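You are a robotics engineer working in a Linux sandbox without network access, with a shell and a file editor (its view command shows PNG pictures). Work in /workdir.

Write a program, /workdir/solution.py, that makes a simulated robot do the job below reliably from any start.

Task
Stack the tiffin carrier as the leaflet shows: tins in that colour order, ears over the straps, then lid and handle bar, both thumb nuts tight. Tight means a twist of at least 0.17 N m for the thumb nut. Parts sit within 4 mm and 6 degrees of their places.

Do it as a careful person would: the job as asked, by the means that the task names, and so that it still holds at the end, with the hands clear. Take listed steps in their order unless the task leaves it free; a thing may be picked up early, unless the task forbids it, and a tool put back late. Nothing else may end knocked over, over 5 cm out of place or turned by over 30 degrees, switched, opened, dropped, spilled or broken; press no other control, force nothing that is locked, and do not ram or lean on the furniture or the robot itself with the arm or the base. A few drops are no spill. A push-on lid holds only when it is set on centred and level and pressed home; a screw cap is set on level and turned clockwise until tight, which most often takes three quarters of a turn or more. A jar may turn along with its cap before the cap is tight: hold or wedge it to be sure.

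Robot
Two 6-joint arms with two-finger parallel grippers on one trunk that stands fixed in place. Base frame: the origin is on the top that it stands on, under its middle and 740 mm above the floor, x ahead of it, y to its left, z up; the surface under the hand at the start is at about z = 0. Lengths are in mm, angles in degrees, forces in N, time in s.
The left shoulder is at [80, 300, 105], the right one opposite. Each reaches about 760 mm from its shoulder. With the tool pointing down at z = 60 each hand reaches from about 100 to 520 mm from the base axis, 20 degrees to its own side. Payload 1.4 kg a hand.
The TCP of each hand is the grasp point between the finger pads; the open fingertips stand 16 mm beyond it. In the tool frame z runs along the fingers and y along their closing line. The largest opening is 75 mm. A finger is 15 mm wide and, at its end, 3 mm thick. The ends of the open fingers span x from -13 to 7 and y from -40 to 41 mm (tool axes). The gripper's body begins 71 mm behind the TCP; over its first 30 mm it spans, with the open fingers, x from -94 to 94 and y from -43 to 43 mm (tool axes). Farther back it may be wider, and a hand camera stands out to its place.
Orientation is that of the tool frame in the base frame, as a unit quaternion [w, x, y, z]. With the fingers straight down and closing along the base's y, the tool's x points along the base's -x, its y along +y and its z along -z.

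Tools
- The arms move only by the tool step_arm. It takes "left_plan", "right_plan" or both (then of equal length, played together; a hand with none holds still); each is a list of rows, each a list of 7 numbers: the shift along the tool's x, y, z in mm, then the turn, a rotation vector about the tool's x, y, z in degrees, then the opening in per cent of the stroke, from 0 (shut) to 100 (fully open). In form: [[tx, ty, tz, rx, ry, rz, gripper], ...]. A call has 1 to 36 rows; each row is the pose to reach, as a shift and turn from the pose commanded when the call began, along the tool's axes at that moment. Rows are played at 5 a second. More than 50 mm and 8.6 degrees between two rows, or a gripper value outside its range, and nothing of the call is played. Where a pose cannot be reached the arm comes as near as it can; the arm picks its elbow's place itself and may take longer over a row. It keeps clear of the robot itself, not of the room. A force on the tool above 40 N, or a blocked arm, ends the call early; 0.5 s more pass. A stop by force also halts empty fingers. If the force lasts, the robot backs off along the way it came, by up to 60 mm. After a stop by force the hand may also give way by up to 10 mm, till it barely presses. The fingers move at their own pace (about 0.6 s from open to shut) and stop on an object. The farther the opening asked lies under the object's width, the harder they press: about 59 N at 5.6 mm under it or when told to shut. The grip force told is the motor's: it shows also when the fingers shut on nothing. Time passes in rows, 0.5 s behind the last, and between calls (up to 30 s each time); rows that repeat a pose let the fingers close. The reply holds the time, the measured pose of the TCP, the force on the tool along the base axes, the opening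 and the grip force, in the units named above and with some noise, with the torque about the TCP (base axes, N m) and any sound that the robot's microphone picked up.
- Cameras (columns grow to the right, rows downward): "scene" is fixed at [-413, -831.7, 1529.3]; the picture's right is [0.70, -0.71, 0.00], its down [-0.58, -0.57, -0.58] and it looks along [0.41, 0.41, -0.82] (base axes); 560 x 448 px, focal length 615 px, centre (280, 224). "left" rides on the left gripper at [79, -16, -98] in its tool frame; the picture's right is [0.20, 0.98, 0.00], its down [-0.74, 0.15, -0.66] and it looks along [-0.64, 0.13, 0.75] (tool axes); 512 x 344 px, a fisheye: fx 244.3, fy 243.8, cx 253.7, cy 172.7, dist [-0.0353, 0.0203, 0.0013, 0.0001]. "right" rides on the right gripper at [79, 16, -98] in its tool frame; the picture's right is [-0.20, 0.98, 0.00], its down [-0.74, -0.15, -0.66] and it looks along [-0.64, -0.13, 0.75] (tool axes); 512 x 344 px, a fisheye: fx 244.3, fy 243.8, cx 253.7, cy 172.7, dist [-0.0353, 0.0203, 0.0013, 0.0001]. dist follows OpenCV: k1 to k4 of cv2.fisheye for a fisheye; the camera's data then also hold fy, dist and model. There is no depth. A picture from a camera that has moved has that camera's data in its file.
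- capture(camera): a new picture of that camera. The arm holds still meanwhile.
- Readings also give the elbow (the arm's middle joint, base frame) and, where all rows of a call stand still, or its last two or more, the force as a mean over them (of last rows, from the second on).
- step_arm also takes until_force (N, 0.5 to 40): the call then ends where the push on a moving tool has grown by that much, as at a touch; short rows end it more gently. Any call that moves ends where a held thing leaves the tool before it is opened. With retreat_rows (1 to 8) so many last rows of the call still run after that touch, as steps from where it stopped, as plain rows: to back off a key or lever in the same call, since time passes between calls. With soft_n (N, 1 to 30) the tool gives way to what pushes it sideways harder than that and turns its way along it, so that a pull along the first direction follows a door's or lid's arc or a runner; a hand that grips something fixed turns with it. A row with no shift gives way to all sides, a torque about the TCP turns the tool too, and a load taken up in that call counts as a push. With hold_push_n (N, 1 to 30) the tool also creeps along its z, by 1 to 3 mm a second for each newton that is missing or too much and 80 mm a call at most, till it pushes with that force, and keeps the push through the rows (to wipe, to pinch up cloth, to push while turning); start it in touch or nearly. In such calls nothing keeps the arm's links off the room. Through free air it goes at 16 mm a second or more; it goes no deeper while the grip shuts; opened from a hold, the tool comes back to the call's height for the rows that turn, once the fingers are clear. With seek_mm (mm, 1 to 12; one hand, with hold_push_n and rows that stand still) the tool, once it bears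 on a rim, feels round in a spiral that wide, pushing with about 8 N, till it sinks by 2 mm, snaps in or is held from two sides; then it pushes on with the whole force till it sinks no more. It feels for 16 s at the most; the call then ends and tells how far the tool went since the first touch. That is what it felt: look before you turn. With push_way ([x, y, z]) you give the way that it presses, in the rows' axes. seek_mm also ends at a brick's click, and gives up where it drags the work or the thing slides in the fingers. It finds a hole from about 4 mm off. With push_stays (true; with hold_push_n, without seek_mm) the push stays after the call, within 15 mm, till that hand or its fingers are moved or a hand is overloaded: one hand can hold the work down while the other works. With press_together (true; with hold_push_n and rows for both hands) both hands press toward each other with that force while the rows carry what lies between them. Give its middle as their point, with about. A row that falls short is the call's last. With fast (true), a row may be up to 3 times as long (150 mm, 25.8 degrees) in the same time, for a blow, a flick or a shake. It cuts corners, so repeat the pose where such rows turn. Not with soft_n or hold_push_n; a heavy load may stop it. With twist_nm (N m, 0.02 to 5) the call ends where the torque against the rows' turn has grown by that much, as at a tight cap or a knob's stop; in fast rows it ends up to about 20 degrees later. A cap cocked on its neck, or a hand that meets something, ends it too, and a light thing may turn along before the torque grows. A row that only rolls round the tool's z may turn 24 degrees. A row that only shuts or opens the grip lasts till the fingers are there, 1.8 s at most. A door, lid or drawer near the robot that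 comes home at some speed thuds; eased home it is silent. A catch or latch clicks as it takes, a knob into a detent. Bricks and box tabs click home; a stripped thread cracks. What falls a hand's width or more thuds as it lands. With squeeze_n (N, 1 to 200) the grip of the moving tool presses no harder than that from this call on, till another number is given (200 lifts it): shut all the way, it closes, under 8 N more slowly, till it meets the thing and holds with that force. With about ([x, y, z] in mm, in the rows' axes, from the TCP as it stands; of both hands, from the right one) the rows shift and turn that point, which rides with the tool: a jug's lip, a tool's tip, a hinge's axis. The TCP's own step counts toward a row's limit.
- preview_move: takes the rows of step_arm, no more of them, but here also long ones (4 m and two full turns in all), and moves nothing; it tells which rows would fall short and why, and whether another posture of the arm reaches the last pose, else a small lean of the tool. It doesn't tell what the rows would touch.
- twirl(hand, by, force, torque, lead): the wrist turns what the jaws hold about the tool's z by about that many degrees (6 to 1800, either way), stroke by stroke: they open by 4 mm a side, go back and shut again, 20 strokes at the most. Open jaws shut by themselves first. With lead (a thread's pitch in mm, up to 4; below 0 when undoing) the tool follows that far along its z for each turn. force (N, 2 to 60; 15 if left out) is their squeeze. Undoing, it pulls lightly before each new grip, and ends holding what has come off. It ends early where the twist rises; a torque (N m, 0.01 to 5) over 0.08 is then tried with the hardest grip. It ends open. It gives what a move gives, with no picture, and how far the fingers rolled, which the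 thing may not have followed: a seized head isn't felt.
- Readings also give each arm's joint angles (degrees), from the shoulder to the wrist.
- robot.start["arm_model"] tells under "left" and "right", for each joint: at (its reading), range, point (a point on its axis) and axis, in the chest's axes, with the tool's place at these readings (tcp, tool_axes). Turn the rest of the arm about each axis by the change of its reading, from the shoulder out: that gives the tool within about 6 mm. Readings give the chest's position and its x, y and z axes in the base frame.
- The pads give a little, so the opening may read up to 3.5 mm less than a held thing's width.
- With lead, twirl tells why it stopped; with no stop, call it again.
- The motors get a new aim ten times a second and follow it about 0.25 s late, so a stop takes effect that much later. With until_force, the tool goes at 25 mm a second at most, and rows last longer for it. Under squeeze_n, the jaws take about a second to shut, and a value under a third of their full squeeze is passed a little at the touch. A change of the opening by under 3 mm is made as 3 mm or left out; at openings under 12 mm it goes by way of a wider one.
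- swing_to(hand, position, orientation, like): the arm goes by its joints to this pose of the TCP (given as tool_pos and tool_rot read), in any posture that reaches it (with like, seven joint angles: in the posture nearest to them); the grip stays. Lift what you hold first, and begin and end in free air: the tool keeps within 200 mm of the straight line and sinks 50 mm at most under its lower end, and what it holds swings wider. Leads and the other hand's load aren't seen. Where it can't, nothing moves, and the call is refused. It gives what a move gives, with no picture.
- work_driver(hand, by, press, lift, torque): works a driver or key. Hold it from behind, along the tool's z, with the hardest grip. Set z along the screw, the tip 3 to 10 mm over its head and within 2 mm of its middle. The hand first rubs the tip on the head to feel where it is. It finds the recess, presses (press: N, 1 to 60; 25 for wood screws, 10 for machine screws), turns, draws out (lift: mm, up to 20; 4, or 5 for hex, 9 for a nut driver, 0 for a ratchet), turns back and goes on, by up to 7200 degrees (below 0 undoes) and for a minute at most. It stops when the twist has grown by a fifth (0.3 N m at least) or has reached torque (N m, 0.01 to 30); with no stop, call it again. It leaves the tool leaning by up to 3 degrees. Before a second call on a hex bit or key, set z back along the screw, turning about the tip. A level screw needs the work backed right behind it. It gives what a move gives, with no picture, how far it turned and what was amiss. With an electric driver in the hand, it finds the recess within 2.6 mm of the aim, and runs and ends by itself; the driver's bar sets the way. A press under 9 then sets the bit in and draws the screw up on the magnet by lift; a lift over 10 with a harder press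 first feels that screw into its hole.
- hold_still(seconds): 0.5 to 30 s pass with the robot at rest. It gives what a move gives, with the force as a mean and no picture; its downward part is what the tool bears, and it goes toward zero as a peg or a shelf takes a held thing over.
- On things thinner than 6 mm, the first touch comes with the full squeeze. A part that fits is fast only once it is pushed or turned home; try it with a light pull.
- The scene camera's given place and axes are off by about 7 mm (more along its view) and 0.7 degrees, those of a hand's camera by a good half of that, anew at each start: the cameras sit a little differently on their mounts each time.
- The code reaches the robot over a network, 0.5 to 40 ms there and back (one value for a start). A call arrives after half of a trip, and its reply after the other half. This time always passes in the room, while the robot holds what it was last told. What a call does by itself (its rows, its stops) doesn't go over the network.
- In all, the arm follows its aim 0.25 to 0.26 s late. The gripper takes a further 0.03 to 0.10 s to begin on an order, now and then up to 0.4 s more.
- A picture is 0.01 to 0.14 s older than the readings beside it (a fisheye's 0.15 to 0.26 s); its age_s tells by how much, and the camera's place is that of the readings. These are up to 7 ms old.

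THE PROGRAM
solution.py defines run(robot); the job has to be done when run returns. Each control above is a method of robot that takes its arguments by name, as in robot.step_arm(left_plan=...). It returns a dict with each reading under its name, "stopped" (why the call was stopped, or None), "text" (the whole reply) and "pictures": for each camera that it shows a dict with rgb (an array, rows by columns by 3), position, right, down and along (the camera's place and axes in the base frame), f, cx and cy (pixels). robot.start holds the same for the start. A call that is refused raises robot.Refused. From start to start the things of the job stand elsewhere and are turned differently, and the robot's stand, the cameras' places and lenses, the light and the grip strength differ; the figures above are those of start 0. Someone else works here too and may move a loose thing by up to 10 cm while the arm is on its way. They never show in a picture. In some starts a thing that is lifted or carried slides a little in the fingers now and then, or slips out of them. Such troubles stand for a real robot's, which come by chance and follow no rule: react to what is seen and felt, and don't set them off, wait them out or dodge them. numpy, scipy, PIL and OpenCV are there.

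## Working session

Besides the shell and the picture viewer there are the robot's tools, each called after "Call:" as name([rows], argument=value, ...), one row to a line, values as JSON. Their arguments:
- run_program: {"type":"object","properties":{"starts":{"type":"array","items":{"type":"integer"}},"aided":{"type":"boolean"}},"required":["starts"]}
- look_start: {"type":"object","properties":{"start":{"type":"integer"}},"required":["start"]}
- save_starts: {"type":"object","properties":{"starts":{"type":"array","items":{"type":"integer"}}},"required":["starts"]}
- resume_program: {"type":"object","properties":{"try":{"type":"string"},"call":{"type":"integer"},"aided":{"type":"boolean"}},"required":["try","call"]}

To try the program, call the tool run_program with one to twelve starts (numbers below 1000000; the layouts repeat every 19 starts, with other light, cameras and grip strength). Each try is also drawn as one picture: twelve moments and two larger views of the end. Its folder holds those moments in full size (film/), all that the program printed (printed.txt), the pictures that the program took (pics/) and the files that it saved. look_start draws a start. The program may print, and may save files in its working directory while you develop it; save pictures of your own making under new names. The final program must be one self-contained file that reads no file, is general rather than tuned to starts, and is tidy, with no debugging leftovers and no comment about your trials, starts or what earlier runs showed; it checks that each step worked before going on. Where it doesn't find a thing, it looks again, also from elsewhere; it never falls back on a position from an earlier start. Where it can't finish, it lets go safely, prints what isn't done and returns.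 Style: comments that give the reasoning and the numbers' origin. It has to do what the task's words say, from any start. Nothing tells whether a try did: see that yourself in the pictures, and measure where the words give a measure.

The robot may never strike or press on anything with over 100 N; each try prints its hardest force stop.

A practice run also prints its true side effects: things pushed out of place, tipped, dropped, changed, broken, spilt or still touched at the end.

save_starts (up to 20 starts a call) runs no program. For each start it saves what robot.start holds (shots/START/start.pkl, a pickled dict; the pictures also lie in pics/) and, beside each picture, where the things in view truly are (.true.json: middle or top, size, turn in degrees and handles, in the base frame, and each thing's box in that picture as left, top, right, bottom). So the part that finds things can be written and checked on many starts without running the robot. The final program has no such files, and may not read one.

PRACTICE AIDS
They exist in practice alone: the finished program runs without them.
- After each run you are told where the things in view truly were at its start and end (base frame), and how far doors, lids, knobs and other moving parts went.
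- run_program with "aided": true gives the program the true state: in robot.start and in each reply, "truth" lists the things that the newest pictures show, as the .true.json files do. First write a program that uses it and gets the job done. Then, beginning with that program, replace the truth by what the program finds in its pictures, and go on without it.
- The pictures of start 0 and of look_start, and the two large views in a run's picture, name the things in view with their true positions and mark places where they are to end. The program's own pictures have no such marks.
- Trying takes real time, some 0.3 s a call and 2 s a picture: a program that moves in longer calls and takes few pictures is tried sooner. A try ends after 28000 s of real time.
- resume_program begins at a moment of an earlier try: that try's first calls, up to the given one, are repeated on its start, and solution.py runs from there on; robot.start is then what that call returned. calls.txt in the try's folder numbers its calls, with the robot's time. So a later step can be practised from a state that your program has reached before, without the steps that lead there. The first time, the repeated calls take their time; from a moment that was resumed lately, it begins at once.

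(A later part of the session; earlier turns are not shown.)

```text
23 37s NOTE hold_still {'arm_model': {'left': {'at': [0.51, 25.07, 0.0, 76.92, 78.06, 89.44, 0.67], 'range': [[-148.0, 173.0], [-88.0, 118.0], [0.0, 0.0], [2.0, 175.0], [-88.0, 88.0], [2.0, 178.0], [-118.0, 118.0]], 'point': [[60.0, 300.0, -40.9], [80.0, 299.8, 0.0], [80.0, 299.8, 0.0], [191.9, 298.8, 239.2], [444.0, 296.5, 247.0], [483.4, 296.2, 172.9], [443.9, 296.2, 137.7]], 'axis': [[0.0, 0.0, -1.0], [0.009, 1.0, 0.0], [0.0, 0.0, 0.0], [0.009, 1.0, 0.0], [0.009, 1.0, 0.0], [1.0, -0.009, -0.0008], [0.0009, 0.0098, 1.0]], 'slides': [False, False, False, False, False, False, False], 'tcp': [399.8, 294.8, 6.7], 'tool_axes': [[-1.0, -0.0027, 0.0009], [-0.0027, 0.9999, -0.0098], [-0.0009, -0.0098, -1.0]]}, 'right': {'at': [0.49, 25.98, 0.0, 73.63, 81.7, 89.5, 0.79], 'range': [[-148.0, 173.0], [-88.0, 118.0], [0.0, 0.0], [2.0, 175.0], [-88.0, 88.0], [2.0, 178.0], [-118.0, 118.0]], 'point': [[60.0, -300.0, -40.9], [80.0, -299.8, 0.0], [80.0, -299.8, 0.0], [195.6, -298.8, 237.4], [447.2, -296.7, 255.6], [485.0, -296.4, 180.7], [444.7, -296.4, 146.3]], 'axis': [[0.0, 0.0, 1.0], [-0.0085, 1.0, 0.0], [0.0, 0.0, 0.0], [-0.0085, 1.0, 0.0], [-0.0085, 1.0, 0.0], [-0.9997, -0.0085, 0.0228], [-0.0229, 0.0085, -0.9997]], 'slides': [False, False, False, False, False, False, False], 'tcp': [397.7, -295.1, 16.4], 'tool_axes': [[-0.9997, 0.0053, 0.023], [0.0055, 1.0, 0.0083], [-0.0229, 0.0085, -0.9997]]}}}
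24 37s look l 1.5 
25 41s NOTE step_arm {'arm_model': {'left': {'at': [0.51, 25.07, 0.0, 76.92, 78.06, 89.44, 0.67], 'range': [[-148.0, 173.0], [-88.0, 118.0], [0.0, 0.0], [2.0, 175.0], [-88.0, 88.0], [2.0, 178.0], [-118.0, 118.0]], 'point': [[60.0, 300.0, -40.9], [80.0, 299.8, 0.0], [80.0, 299.8, 0.0], [191.9, 298.8, 239.2], [444.0, 296.5, 247.0], [483.4, 296.2, 172.9], [443.9, 296.2, 137.7]], 'axis': [[0.0, 0.0, -1.0], [0.009, 1.0, 0.0], [0.0, 0.0, 0.0], [0.009, 1.0, 0.0], [0.009, 1.0, 0.0], [1.0, -0.009, -0.0008], [0.0009, 0.0098, 1.0]], 'slides': [False, False, False, False, False, False, False], 'tcp': [399.8, 294.8, 6.7], 'tool_axes': [[-1.0, -0.0027, 0.0009], [-0.0027, 0.9999, -0.0098], [-0.0009, -0.0098, -1.0]]}, 'right': {'at': [0.49, 25.98, 0.0, 73.63, 81.7, 89.5, 0.79], 'range': [[-148.0, 173.0], [-88.0, 118.0], [0.0, 0.0], [2.0, 175.0], [-88.0, 88.0], [2.0, 178.0], [-118.0, 118.0]], 'point': [[60.0, -300.0, -40.9], [80.0, -299.8, 0.0], [80.0, -299.8, 0.0], [195.6, -298.8, 237.4], [447.2, -296.7, 255.6], [485.0, -296.4, 180.7], [444.7, -296.4, 146.3]], 'axis': [[0.0, 0.0, 1.0], [-0.0085, 1.0, 0.0], [0.0, 0.0, 0.0], [-0.0085, 1.0, 0.0], [-0.0085, 1.0, 0.0], [-0.9997, -0.0085, 0.0228], [-0.0229, 0.0085, -0.9997]], 'slides': [False, False, False, False, False, False, False], 'tcp': [397.7, -295.1, 16.4], 'tool_axes': [[-0.9997, 0.0053, 0.023], [0.0055, 1.0, 0.0083], [-0.0229, 0.0085, -0.9997]]}}}
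26 42s NOTE hold_still {'arm_model': {'left': {'at': [0.51, 25.07, 0.0, 76.92, 78.06, 89.44, 0.67], 'range': [[-148.0, 173.0], [-88.0, 118.0], [0.0, 0.0], [2.0, 175.0], [-88.0, 88.0], [2.0, 178.0], [-118.0, 118.0]], 'point': [[60.0, 300.0, -40.9], [80.0, 299.8, 0.0], [80.0, 299.8, 0.0], [191.9, 298.8, 239.2], [444.0, 296.5, 247.0], [483.4, 296.2, 172.9], [443.9, 296.2, 137.7]], 'axis': [[0.0, 0.0, -1.0], [0.009, 1.0, 0.0], [0.0, 0.0, 0.0], [0.009, 1.0, 0.0], [0.009, 1.0, 0.0], [1.0, -0.009, -0.0008], [0.0009, 0.0098, 1.0]], 'slides': [False, False, False, False, False, False, False], 'tcp': [399.8, 294.8, 6.7], 'tool_axes': [[-1.0, -0.0027, 0.0009], [-0.0027, 0.9999, -0.0098], [-0.0009, -0.0098, -1.0]]}, 'right': {'at': [0.49, 25.98, 0.0, 73.63, 81.7, 89.5, 0.79], 'range': [[-148.0, 173.0], [-88.0, 118.0], [0.0, 0.0], [2.0, 175.0], [-88.0, 88.0], [2.0, 178.0], [-118.0, 118.0]], 'point': [[60.0, -300.0, -40.9], [80.0, -299.8, 0.0], [80.0, -299.8, 0.0], [195.6, -298.8, 237.4], [447.2, -296.7, 255.6], [485.0, -296.4, 180.7], [444.7, -296.4, 146.3]], 'axis': [[0.0, 0.0, 1.0], [-0.0085, 1.0, 0.0], [0.0, 0.0, 0.0], [-0.0085, 1.0, 0.0], [-0.0085, 1.0, 0.0], [-0.9997, -0.0085, 0.0228], [-0.0229, 0.0085, -0.9997]], 'slides': [False, False, False, False, False, False, False], 'tcp': [397.7, -295.1, 16.4], 'tool_axes': [[-0.9997, 0.0053, 0.023], [0.0055, 1.0, 0.0083], [-0.0229, 0.0085, -0.9997]]}}}
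27 42s look l 1.5 
28 45s NOTE step_arm {'arm_model': {'left': {'at': [0.51, 25.07, 0.0, 76.92, 78.06, 89.44, 0.67], 'range': [[-148.0, 173.0], [-88.0, 118.0], [0.0, 0.0], [2.0, 175.0], [-88.0, 88.0], [2.0, 178.0], [-118.0, 118.0]], 'point': [[60.0, 300.0, -40.9], [80.0, 299.8, 0.0], [80.0, 299.8, 0.0], [191.9, 298.8, 239.2], [444.0, 296.5, 247.0], [483.4, 296.2, 172.9], [443.9, 296.2, 137.7]], 'axis': [[0.0, 0.0, -1.0], [0.009, 1.0, 0.0], [0.0, 0.0, 0.0], [0.009, 1.0, 0.0], [0.009, 1.0, 0.0], [1.0, -0.009, -0.0008], [0.0009, 0.0098, 1.0]], 'slides': [False, False, False, False, False, False, False], 'tcp': [399.8, 294.8, 6.7], 'tool_axes': [[-1.0, -0.0027, 0.0009], [-0.0027, 0.9999, -0.0098], [-0.0009, -0.0098, -1.0]]}, 'right': {'at': [0.49, 25.98, 0.0, 73.63, 81.7, 89.5, 0.79], 'range': [[-148.0, 173.0], [-88.0, 118.0], [0.0, 0.0], [2.0, 175.0], [-88.0, 88.0], [2.0, 178.0], [-118.0, 118.0]], 'point': [[60.0, -300.0, -40.9], [80.0, -299.8, 0.0], [80.0, -299.8, 0.0], [195.6, -298.8, 237.4], [447.2, -296.7, 255.6], [485.0, -296.4, 180.7], [444.7, -296.4, 146.3]], 'axis': [[0.0, 0.0, 1.0], [-0.0085, 1.0, 0.0], [0.0, 0.0, 0.0], [-0.0085, 1.0, 0.0], [-0.0085, 1.0, 0.0], [-0.9997, -0.0085, 0.0228], [-0.0229, 0.0085, -0.9997]], 'slides': [False, False, False, False, False, False, False], 'tcp': [397.7, -295.1, 16.4], 'tool_axes': [[-0.9997, 0.0053, 0.023], [0.0055, 1.0, 0.0083], [-0.0229, 0.0085, -0.9997]]}}}
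29 46s NOTE hold_still {'arm_model': {'left': {'at': [0.51, 25.07, 0.0, 76.92, 78.06, 89.44, 0.67], 'range': [[-148.0, 173.0], [-88.0, 118.0], [0.0, 0.0], [2.0, 175.0], [-88.0, 88.0], [2.0, 178.0], [-118.0, 118.0]], 'point': [[60.0, 300.0, -40.9], [80.0, 299.8, 0.0], [80.0, 299.8, 0.0], [191.9, 298.8, 239.2], [444.0, 296.5, 247.0], [483.4, 296.2, 172.9], [443.9, 296.2, 137.7]], 'axis': [[0.0, 0.0, -1.0], [0.009, 1.0, 0.0], [0.0, 0.0, 0.0], [0.009, 1.0, 0.0], [0.009, 1.0, 0.0], [1.0, -0.009, -0.0008], [0.0009, 0.0098, 1.0]], 'slides': [False, False, False, False, False, False, False], 'tcp': [399.8, 294.8, 6.7], 'tool_axes': [[-1.0, -0.0027, 0.0009], [-0.0027, 0.9999, -0.0098], [-0.0009, -0.0098, -1.0]]}, 'right': {'at': [0.49, 25.98, 0.0, 73.63, 81.7, 89.5, 0.79], 'range': [[-148.0, 173.0], [-88.0, 118.0], [0.0, 0.0], [2.0, 175.0], [-88.0, 88.0], [2.0, 178.0], [-118.0, 118.0]], 'point': [[60.0, -300.0, -40.9], [80.0, -299.8, 0.0], [80.0, -299.8, 0.0], [195.6, -298.8, 237.4], [447.2, -296.7, 255.6], [485.0, -296.4, 180.7], [444.7, -296.4, 146.3]], 'axis': [[0.0, 0.0, 1.0], [-0.0085, 1.0, 0.0], [0.0, 0.0, 0.0], [-0.0085, 1.0, 0.0], [-0.0085, 1.0, 0.0], [-0.9997, -0.0085, 0.0228], [-0.0229, 0.0085, -0.9997]], 'slides': [False, False, False, False, False, False, False], 'tcp': [397.7, -295.1, 16.4], 'tool_axes': [[-0.9997, 0.0053, 0.023], [0.0055, 1.0, 0.0083], [-0.0229, 0.0085, -0.9997]]}}}
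30 46s look l 1.4 
real	1m16.331s
user	1m14.904s
sys	0m1.501s
```

```bash
cd /workdir && ls && wc -l src/*.py dev/*.py && cat dev/build.sh
```

```text
__pycache__
dev
pics
runs
shots
solution.py
src
start0
   201 src/a_core.py
   294 src/b_shapes.py
   131 src/c_view.py
   144 src/d_find.py
   207 src/e_arm.py
   223 src/f_world.py
   109 src/g_plan.py
    82 dev/b_shapes_old.py
    69 dev/camfit.py
    25 dev/errfit.py
    20 dev/errfit2.py
    20 dev/errfit3.py
    26 dev/fake.py
    22 dev/fric.py
   110 dev/harness.py
    11 dev/lib.py
    20 dev/ov.py
    19 dev/ov2.py
    15 dev/plot.py
    20 dev/reach.py
   105 dev/shapecal.py
    44 dev/shapes_fit.py
    18 dev/sheet.py
     7 dev/t.py
    29 dev/t1.py
    15 dev/t2.py
    19 dev/t3.py
    34 dev/t4.py
    23 dev/toy.py
    66 dev/vis0.py
    26 dev/x1.py
    26 dev/x2.py
    53 dev/x3.py
    40 dev/x4.py
    23 dev/x5.py
    21 dev/x6.py
    22 dev/x7.py
    45 dev/x_common.py
    25 dev/y1.py
  2409 total
#!/bin/sh
# usage: dev/build.sh [extra dev files]; without arguments builds the final program
cd /workdir
if [ $# -eq 0 ]; then cat src/*.py > solution.py; else cat src/*.py dev/harness.py "$@" > solution.py; fi
python3 -m py_compile solution.py && wc -l solution.py
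```

```bash
cd /workdir && cat src/a_core.py src/b_shapes.py
```

```text
from functools import lru_cache

import cv2
import numpy as np
from scipy.spatial.transform import Rotation
from scipy.optimize import least_squares
from scipy import ndimage
from scipy.spatial import ConvexHull

UP = np.array([0.0, 0.0, 1.0])
FINGERS_DOWN = np.diag([-1.0, 1.0, -1.0])
CHANCE = np.random.default_rng(0)


def unit(v):
    v = np.asarray(v, float)
    return v / np.maximum(np.linalg.norm(v, axis=-1, keepdims=True), 1e-12)


def rot(vec_deg):
    """Rotation matrix of a rotation vector in degrees."""
    return Rotation.from_rotvec(np.radians(vec_deg)).as_matrix()


def rotvec(R):
    return np.degrees(Rotation.from_matrix(R).as_rotvec())


def pose(R=None, p=(0, 0, 0)):
    R, p = np.eye(3) if R is None else np.asarray(R), np.asarray(p, float)
    T = np.zeros(np.broadcast_shapes(R.shape[:-2], p.shape[:-1]) + (4, 4))
    T[..., :3, :3], T[..., :3, 3], T[..., 3, 3] = R, p, 1
    return T


def inv(T):
    R = np.swapaxes(T[..., :3, :3], -1, -2)
    return pose(R, -(R @ T[..., :3, 3:])[..., 0])


def apply(T, pts):
    pts = np.asarray(pts, float)
    if T.ndim == 2:
        return pts @ T[:3, :3].T + T[:3, 3]
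    return pts @ np.swapaxes(T[..., :3, :3], -1, -2) + T[..., None, :3, 3]


def nudge(step):
    """The pose that a shift (mm) and a turn (rotation vector, degrees) make."""
    step = np.asarray(step, float)
    return pose(rot(step[..., 3:]), step[..., :3])


def gap(A, B):
    """The nudge, in A's own axes, that takes A to B."""
    D = inv(A) @ B
    return np.concatenate([D[..., :3, 3], rotvec(D[..., :3, :3])], -1)


def raised(T, height):
    return pose(None, UP * height) @ T


def upright(point, yaw=0.0):
    return pose(spin(2, yaw), point)


def tilt(T):
    return np.degrees(np.arccos(np.clip(T[..., 2, 2], -1, 1)))


def apart(a, b):
    """Distance as seen from above."""
    return np.linalg.norm(np.subtract(a, b)[..., :2], axis=-1)


def most(verdicts):
    return len(verdicts) >= 6 and np.mean(verdicts) > 0.6


def wrap(a, period=360.0):
    return (a + period / 2) % period - period / 2


def heading(v):
    return float(np.degrees(np.arctan2(v[1], v[0])))


def flat(angle):
    a = np.radians(angle)
    return np.array([np.cos(a), np.sin(a), 0.0])


def tool_axes(yaw, lean=0.0, side=0.0):
    """Fingers down, the camera looking along `yaw`; `lean` swings the fingertips that way."""
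    return spin(2, yaw) @ spin(0, side) @ spin(1, -np.asarray(lean, float)) @ FINGERS_DOWN


def read_pose(reply, hand):
    w, x, y, z = reply[hand + "_tool_rot"]
    return pose(Rotation.from_quat([x, y, z, w]).as_matrix(), reply[hand + "_tool_pos"])


def spin(axis, deg):
    """Rotation matrices about one of the axes (0, 1, 2) for an array of angles."""
    a = np.radians(np.asarray(deg, float))
    R = np.zeros(a.shape + (3, 3))
    i, j = (axis + 1) % 3, (axis + 2) % 3
    R[..., axis, axis] = 1
    R[..., i, i] = R[..., j, j] = np.cos(a)
    R[..., j, i] = np.sin(a)
    R[..., i, j] = -np.sin(a)
    return R


class Chain:
    """An arm's kinematics in closed form: a turn at the base, three pitches, a wrist's yaw and roll.

    Angles count from the posture HOME, in which every joint's axis lies along a base axis,
    and in the sense of that base axis, so they mean the same for both arms.
    """
    MOVING = [0, 1, 3, 4, 5, 6]
    HOME = np.array([0.0, 0.0, 90.0, 90.0, 90.0, 0.0])
    AXES = [2, 1, 1, 1, 0, 2]

    def __init__(self, start, hand):
        model = start["arm_model"][hand]
        chest = pose(np.array(start["chest axes"]).T, start["chest position"])
        T, points, signs = chest, [], []
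        for j, home, k in zip(self.MOVING, self.HOME, self.AXES):
            axis, point = unit(model["axis"][j]), np.array(model["point"][j])
            points.append(apply(T, point))
            signs.append(np.sign((T[:3, :3] @ axis)[k]))
            R = rot(axis * (home - model["at"][j]))
            T = T @ pose(R, point - R @ point)
        self.sign = np.array(signs)
        self.range = np.sort((np.array(model["range"])[self.MOVING] - self.HOME[:, None]) * self.sign[:, None])
        self.base = points[0] * [1, 1, 0]
        # The last two axes meet in one point, which lies in the arm's upright plane.
        wrist = np.array([points[5][0], 0.0, points[4][2]])
        plane = np.array([self.base, *points[1:4], wrist, wrist])
        plane[:, 1] = self.base[1]
        self.links = np.diff(np.vstack([plane, apply(T, model["tcp"])]), axis=0)

    def angles(self, readings):
        return (np.array(readings)[self.MOVING] - self.HOME) * self.sign

    def frames(self, q):
        """Tool pose, the joints' places and the joints' axes; q may hold many postures."""
        q = np.asarray(q, float)
        R, p, points, axes = np.eye(3), np.broadcast_to(self.base, q.shape[:-1] + (3,)), [], []
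        for j, k in enumerate(self.AXES):
            R = R @ spin(k, q[..., j])
            points.append(p)
            axes.append(R[..., k])
            p = p + R @ self.links[j]
        return pose(R @ FINGERS_DOWN, p), np.stack(points, -2), np.stack(axes, -2)

    def forward(self, q):
        return self.frames(q)[0]

    def jacobian(self, q):
        """Tool shift (mm) and turn (degrees) for each joint's degree."""
        T, points, axes = self.frames(q)
        return np.vstack([np.radians(np.cross(axes, T[:3, 3] - points)).T, axes.T])

    def solve(self, T):
        """Joint angles, elbow up, for one or many tool poses; NaN where the arm is too short."""
        R = T[..., :3, :3] @ FINGERS_DOWN
        wrist = T[..., :3, 3] - R @ self.links[5] - self.base
        turn = np.degrees(np.arctan2(wrist[..., 1], wrist[..., 0]))
        M = spin(2, -turn) @ R
        pitch = np.degrees(np.arctan2(M[..., 0, 2], M[..., 2, 2]))
        yaw = np.degrees(np.arcsin(np.clip(-M[..., 1, 2], -1, 1)))
        roll = np.degrees(np.arctan2(M[..., 1, 0], M[..., 1, 1]))
        last = spin(1, pitch) @ self.links[3]
        x = np.hypot(wrist[..., 0], wrist[..., 1]) - last[..., 0] - self.links[0][0]
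        z = wrist[..., 2] - last[..., 2] - self.links[0][2]
        upper, fore = np.linalg.norm(self.links[1:3], axis=1)
        rest = np.arctan2(self.links[1:3, 0], self.links[1:3, 2])
        with np.errstate(invalid="ignore"):
            bend = np.arccos((x * x + z * z - upper ** 2 - fore ** 2) / (2 * upper * fore))
        shoulder = np.arctan2(x, z) - np.arctan2(fore * np.sin(bend), upper + fore * np.cos(bend))
        shoulder, elbow = np.degrees(shoulder - rest[0]), np.degrees(bend - rest[1] + rest[0])
        return np.stack([turn, shoulder, elbow, pitch - shoulder - elbow, yaw, roll], -1)

    def margin(self, q):
        """Degrees left to the nearest joint limit."""
        return np.nan_to_num(np.minimum(q - self.range[:, 0], self.range[:, 1] - q).min(-1), nan=-99.0)

    def burden(self, q):
        """The torque (N m) that the arm's own weight puts on each joint, from guessed masses (kg)."""
        T, points, axes = self.frames(q)
        _, shoulder, elbow, pitch, wrist, _ = np.moveaxis(points, -2, 0)
        lumps = [(1.5, (shoulder + elbow) / 2), (1.0, (elbow + pitch) / 2), (0.5, wrist + 55 * axes[..., 4, :]),
                 (0.4, wrist), (0.6, T[..., :3, :] @ [-40, 0, -90, 1])]
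        torque = np.zeros(np.shape(q))
        for last, (mass, middle) in enumerate(lumps, 2):
            lever = middle[..., None, :] - points[..., :last, :]
            torque[..., :last] += (np.cross(lever, -9.81e-3 * mass * UP) * axes[..., :last, :]).sum(-1)
        return torque


# ---------------------------------------------------------------- shapes

BOTH = (-1, 1)

# What sets the inner side of an edge apart from its outer side.
ANY, DARK, LIGHT, STEEL, GREEN, BRASS = range(6)


class Solid:
    """A box, or with round_ a cylinder along its z: it hides what is behind it and is kept clear of."""

    def __init__(self, centre, half, round_=False, axes=None):
        self.T, self.half, self.round = pose(axes, centre), np.array(half, float), round_

    def moved(self, T):
        T = T @ self.T
        return Solid(T[:3, 3], self.half, self.round, T[:3, :3])

    def local(self, points):
        return (points - self.T[:3, 3]) @ self.T[:3, :3]

    def distance(self, points):
        p = np.abs(self.local(points))
        if self.round:
            p = np.stack([np.hypot(p[..., 0], p[..., 1]), p[..., 2]], -1) - self.half[1:]
        else:
            p = p - self.half
        return np.sqrt((np.maximum(p, 0) ** 2).sum(-1)) + np.minimum(p.max(-1), 0)

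    def hides(self, eye, points, grow):
        """Whether the lines of sight from eye to points pass through the solid, grown by so much."""
        o, half = self.local(eye), self.half + grow
        d = self.local(points) - o + 1e-9
        near, far = (-np.sign(d) * half - o) / d, (np.sign(d) * half - o) / d
        if self.round:
            a, b = (d[..., :2] ** 2).sum(-1), d[..., :2] @ o[:2]
            room = b * b - a * (o[:2] @ o[:2] - half[0] ** 2)
            root = np.sign(room) * np.sqrt(np.abs(room))
            near[..., :2], far[..., :2] = ((-b - root) / a)[..., None], ((-b + root) / a)[..., None]
        return np.maximum(near.max(-1), 0) < np.minimum(far.min(-1), 1)


def block(x0, x1, half_y, z0, z1):
    return Solid([(x0 + x1) / 2, 0, (z0 + z1) / 2], [abs(x1 - x0) / 2, half_y, (z1 - z0) / 2])


def drum(radius, z0, z1, x=0.0):
    return Solid([x, 0, (z0 + z1) / 2], [radius, radius, (z1 - z0) / 2], True)


def beads(points, radius):
    """Balls as rows of x, y, z and radius: what moves is checked against solids in this form."""
    return np.c_[points, np.full(len(points), radius)]


def edges(points, along, outward, kind):
    """Samples of an edge as rows: place (3), direction (3), the way off the part (3), kind."""
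    rows = np.empty((len(points), 10))
    rows[:, :3], rows[:, 3:6], rows[:, 6:9], rows[:, 9] = points, along, outward, kind
    return rows


def line(a, b, outward, kind, count):
    a, b = np.array(a, float), np.array(b, float)
    share = (np.arange(count) + 1.0) / (count + 1)
    return edges(a + share[:, None] * (b - a), unit(b - a), outward, kind)


def ring(radius, z, kind, count, x=0.0):
    a = (np.arange(count) + 0.5) * 2 * np.pi / count
    out = np.stack([np.cos(a), np.sin(a), 0 * a], -1)
    return edges(out * radius + [x, 0, z], out[:, [1, 0, 2]] * [-1, 1, 0], out, kind)


def oblong(x0, x1, half_y, z, kind, counts, way=1):
    """The four sides of a level rectangle; counts are for the sides at x0, at x1 and along x."""
    out = np.sign(x1 - x0) * way
    return np.vstack([line([x0, -half_y, z], [x0, half_y, z], [-out, 0, 0], kind, counts[0]),
                      line([x1, -half_y, z], [x1, half_y, z], [out, 0, 0], kind, counts[1])]
                     + [line([x0, s * half_y, z], [x1, s * half_y, z], [0, s * way, 0], kind, counts[2])
                        for s in BOTH])


def flanks(core, radius, eye):
    """Both outlines, as seen from eye, of a round rod or wire whose middle runs along core."""
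    out = unit(np.cross(core[:, 3:6], core[:, :3] - eye))
    # Blur keeps the two edges of a thin line about a pixel (0.004 rad) from its middle.
    radius = np.maximum(radius, 0.004 * np.linalg.norm(core[:, :3] - eye, axis=1, keepdims=True))
    return np.vstack([edges(core[:, :3] + s * radius * out, core[:, 3:6], s * out, core[:, 9]) for s in BOTH])


def brim(radius, z, round_off, kind, count, eye):
    """The outline, as seen from eye, of a round plate whose edge is rounded off."""
    core = ring(radius - round_off, z, kind, count)
    both = flanks(core, round_off, eye)
    return both[(both[:, 6:9] * np.tile(core[:, 6:9], (2, 1))).sum(1) > 0]


def sides(radius, z0, z1, kind, count, eye, x=0.0):
    """The two upright outlines of a cylinder as seen from eye."""
    foot = np.array([x, 0.0, 0.0])
    turn = np.degrees(np.arccos(radius / max(apart(eye, foot), radius)))
    ways = [flat(heading(eye - foot) + s * turn) for s in BOTH]
    return np.vstack([line(foot + radius * w + z0 * UP, foot + radius * w + z1 * UP, w, kind, count) for w in ways])


def facing(rows, eye):
    """Which samples of a ring lie on the side of its cylinder that eye sees."""
    return ((eye - rows[:, :3]) * rows[:, 6:9]).sum(1) > 0


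# The parts. Their axes: z up from the middle of the underside, x through the straps, ears or holes.
# All sizes (mm) were measured by fitting these edges to close pictures of the parts.

SPAN = 68.5  # from the carrier's middle to each strap


class Shape:
    """A kind of part: `outline` is the level figure it is searched by, `edges` are what it is measured by."""
    round = False
    sight = 560.0  # it is measured from up to this far
    room = 90.0    # two of a kind can't stand nearer to each other than this
    plenty = 40    # so many clear edge samples have to be in view for a search to count
    outline, solids, balls = None, (), None

    def edges(self, eye):
        raise NotImplementedError

    def likely(self, view, sighting):
        """Whether a match of the edges also has the part's colours: much else here is round, too."""
        return True

    def swatches(self, eye):
        """Sets of points whose colours matter."""
        return []


class Frame(Shape):
    DISC, DISC_Z, DISC_EDGE = 62.8, 6.8, 0.5
    TAB_X, TAB_Y, TAB_Z = 76.5, 9.2, 7.0
    STRAP_X, STRAP_Y, STRAP_TOP = 2.4, 6.9, 156.6
    STUD, STUD_TOP = 2.4, 173.0

    def __init__(self):
        self.outline = ring(self.DISC, self.DISC_Z, STEEL, 32)
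        self.solids = [drum(self.DISC - 1, 0, self.DISC_Z - 0.5)]
        for x in (-SPAN, SPAN):
            self.solids += [block(x - self.STRAP_X, x + self.STRAP_X, self.STRAP_Y, 0, self.STRAP_TOP),
                            drum(self.STUD, self.STRAP_TOP - 1, self.STUD_TOP, x)]

    def edges(self, eye):
        rows = [brim(self.DISC, self.DISC_Z, self.DISC_EDGE, STEEL, 60, eye)]
        for s in BOTH:
            x = s * SPAN
            rows += [oblong(s * self.DISC, s * self.TAB_X, self.TAB_Y, self.TAB_Z, STEEL, (0, 3, 2)),
                     oblong(x - self.STRAP_X, x + self.STRAP_X, self.STRAP_Y, self.STRAP_TOP, ANY, (3, 3, 0)),
                     sides(self.STUD, self.STRAP_TOP, self.STUD_TOP, ANY, 8, eye, x)]
            rows += [line([x + dx, y, 10], [x + dx, y, 152], [dx, y, 0], ANY, 14)
                     for dx in (-self.STRAP_X, self.STRAP_X) for y in (-self.STRAP_Y, self.STRAP_Y)]
        return np.vstack(rows)

    def likely(self, view, sighting):
        straps = sighting.found[sighting.rows[:, 2] > 10]
        grey = most(traits(view.patch(sighting.T, ring(50, self.DISC_Z, ANY, 24)))[:, STEEL] > -0.2)
        # A tin's white inside is much like the disc, but has a dark rim all round.
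        rim = ring(self.DISC + 2.9, self.DISC_Z, DARK, 40)
        uv, normal = view.lay(rim, sighting.T)
        rimmed = most((view.rate(rim, uv, normal, 1.3) > 0.3)[view.shows(uv)])
        return grey and not rimmed and len(straps) > 30 and straps.mean() > 0.5


class Tin(Shape):
    plenty = 100
    RIM, RIM_Z, WIRE, WALL = 58.5, 43.65, 1.32, 58.9
    EAR_X, EAR_Y, EAR_FOOT, EAR_TOP = 75.0, 11.0, 27.4, 37.0
    SLOT_X, SLOT_Y = 3.4, 7.85

    def __init__(self):
        inner = ring(self.RIM - self.WIRE, self.RIM_Z, LIGHT, 32)
        self.outline = np.vstack([inner, ring(self.RIM + self.WIRE, self.RIM_Z, DARK, 32)[::2]])
        self.solids = [drum(self.WALL - 0.5, 0, self.RIM_Z - 2)]
        self.solids += [block(s * self.RIM, s * self.EAR_X, self.EAR_Y, self.EAR_FOOT, self.EAR_TOP) for s in BOTH]
        self.balls = np.vstack([beads(ring(49, z, ANY, 16)[:, :3], 12) for z in (12, 34)]
                               + [beads([[0, 0, 40]], 40), beads([[s * 67, 0, 32] for s in BOTH], 12)])

    def edges(self, eye):
        rows = [flanks(ring(self.RIM, self.RIM_Z, DARK, 60), self.WIRE, eye), sides(self.WALL, 8, 38, ANY, 4, eye)]
        for s in BOTH:
            near, far = s * (SPAN - self.SLOT_X), s * (SPAN + self.SLOT_X)
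            rows += [oblong(s * 60, s * self.EAR_X, self.EAR_Y, self.EAR_TOP, STEEL, (0, 5, 3)),
                     oblong(near, far, self.SLOT_Y, self.EAR_TOP, LIGHT, (3, 3, 1), -1),
                     oblong(s * 60, s * self.EAR_X, self.EAR_Y, self.EAR_FOOT, ANY, (0, 3, 2))]
        return np.vstack(rows)

    def swatches(self, eye):
        # The outer wall between its white pattern and its ears, where it faces the camera.
        rows = ring(self.WALL, 24, ANY, 40)
        return [rows[(unit(eye - rows[:, :3]) * rows[:, 6:9]).sum(1) > 0.3, :3]]


class Lid(Shape):
    round = True
    EDGE, EDGE_Z = 60.0, 8.0
    KNOB, KNOB_FOOT, KNOB_TOP = 9.5, 15.0, 27.0

    def __init__(self):
        self.outline = ring(self.EDGE, self.EDGE_Z, GREEN, 32)
        self.solids = [drum(self.EDGE - 1, 0, self.EDGE_Z - 0.5), drum(30, 0, 12),
                       drum(self.KNOB - 1, 0, self.KNOB_TOP)]
        self.balls = np.vstack([beads(ring(radius, 8, ANY, count)[:, :3], 8) for radius, count in ((53, 24), (30, 12))])

    def edges(self, eye):
        return np.vstack([ring(self.EDGE, self.EDGE_Z, GREEN, 60), ring(self.KNOB - 0.5, self.KNOB_TOP, LIGHT, 12),
                          sides(self.KNOB, self.KNOB_FOOT, self.KNOB_TOP, BRASS, 2, eye)])

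    def likely(self, view, sighting):
        return most(traits(view.patch(sighting.T, ring(45, 11, ANY, 24)))[:, GREEN] > 0.06)


class Bar(Shape):
    END, SIDE, TOP, HOLE = 79.9, 8.9, 6.0, 2.9
    GRIP, GRIP_X, GRIP_Z = 7.3, 17.7, 36.3
    POST, POST_X = 2.8, 24.0

    def __init__(self):
        self.outline = oblong(-self.END, self.END, self.SIDE, self.TOP, STEEL, (2, 2, 10))
        self.solids = [block(-self.END, self.END, self.SIDE, 0, self.TOP),
                       Solid([0, 0, self.GRIP_Z], [self.GRIP, self.GRIP, self.GRIP_X], True, spin(1, 90))]
        self.solids += [drum(self.POST, 0, self.GRIP_Z + 2, s * self.POST_X) for s in BOTH]
        self.balls = beads([[x, 0, 10] for x in np.linspace(-72, 72, 13)], 10)

    def edges(self, eye):
        core = line([-self.GRIP_X, 0, self.GRIP_Z], [self.GRIP_X, 0, self.GRIP_Z], UP, DARK, 6)
        rows = [oblong(-self.END, self.END, self.SIDE, self.TOP, STEEL, (5, 5, 20)), flanks(core, self.GRIP, eye)]
        for s in BOTH:
            rows += [ring(self.HOLE, self.TOP, DARK, 8, s * SPAN), sides(self.POST, 6, 28, ANY, 3, eye, s * self.POST_X)]
        return np.vstack(rows)

    def likely(self, view, sighting):
        # Its long sides alone would also fit when it is slid along itself.
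        return most(sighting.found[np.abs(sighting.rows[:, 6]) > 0.8])


class Nut(Shape):
    round, sight, room, plenty = True, 380.0, 15.0, 24
    RIM, FOOT, TOP, BORE, HUB = 12.25, 4.3, 14.0, 2.4, 6.0

    def __init__(self):
        self.outline = ring(self.RIM, 9.0, BRASS, 16)
        self.solids = [drum(self.RIM, self.FOOT, self.TOP), drum(self.HUB, 0, self.FOOT + 1)]
        self.balls = beads(ring(7, 7, ANY, 6)[:, :3], 6)

    def edges(self, eye):
        top, foot = ring(self.RIM, self.TOP, BRASS, 24), ring(self.RIM, self.FOOT, BRASS, 24)
        # Where two of its own faces meet in the picture, both sides are brass.
        top[facing(top, eye) & (eye[2] > self.TOP), 9] = ANY
        foot[facing(foot, eye) & (eye[2] < self.FOOT), 9] = ANY
        top[facing(top, eye), 6:9], foot[facing(foot, eye), 6:9] = UP, -UP
        return np.vstack([top, foot, sides(self.RIM, self.FOOT, self.TOP, BRASS, 2, eye),
                          ring(self.BORE, self.TOP, DARK, 8), ring(self.BORE, 0, DARK, 8)])

    def likely(self, view, sighting):
        return most(traits(view.patch(sighting.T, ring(7, 9, ANY, 16)))[:, BRASS] > 0.5)


class Leaflet(Shape):
    """An A3 sheet that leans back by 30 degrees. Its origin is under its lower edge's middle, x points into it."""
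    sight = 700.0
    SHEET = pose(spin(1, -60), [0, 0, 4.3])  # on the sheet, x runs up it and y to the left
    HIGH, HALF = 301.7, 210.7
    LID_AT, LID = (46.0, -101.0), 34.0  # the green lid in the drawing "from above"
    STACK_AT, BANDS = 103.0, (22.0, 35.5, 48.0)  # the finished carrier, and its tins from the lowest up

    def __init__(self):
        lid = ring(self.LID, 0, GREEN, 20)
        lid[:, :2] += self.LID_AT
        rows = np.vstack([oblong(0, self.HIGH, self.HALF, 0, LIGHT, (20, 12, 12)), lid[np.abs(lid[:, 6]) > 0.3]])
        self.outline = np.c_[apply(self.SHEET, rows[:, :3]), rows[:, 3:6] @ self.SHEET[:3, :3].T,
                             rows[:, 6:9] @ self.SHEET[:3, :3].T, rows[:, 9]]
        self.solids = [block(0, self.HIGH, self.HALF, -6, 0).moved(self.SHEET), block(70, 193, self.HALF, 0, 110)]

    def edges(self, eye):
        return self.outline

    def likely(self, view, sighting):
        return most(sighting.found[sighting.rows[:, 9] == GREEN])

    def swatches(self, eye):
        return [apply(self.SHEET, [[up, self.STACK_AT + y, 0.5] for y in range(-10, 11, 2)]) for up in self.BANDS]


FRAME, TIN, LID, BAR, NUT, LEAFLET = Frame(), Tin(), Lid(), Bar(), Nut(), Leaflet()
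```

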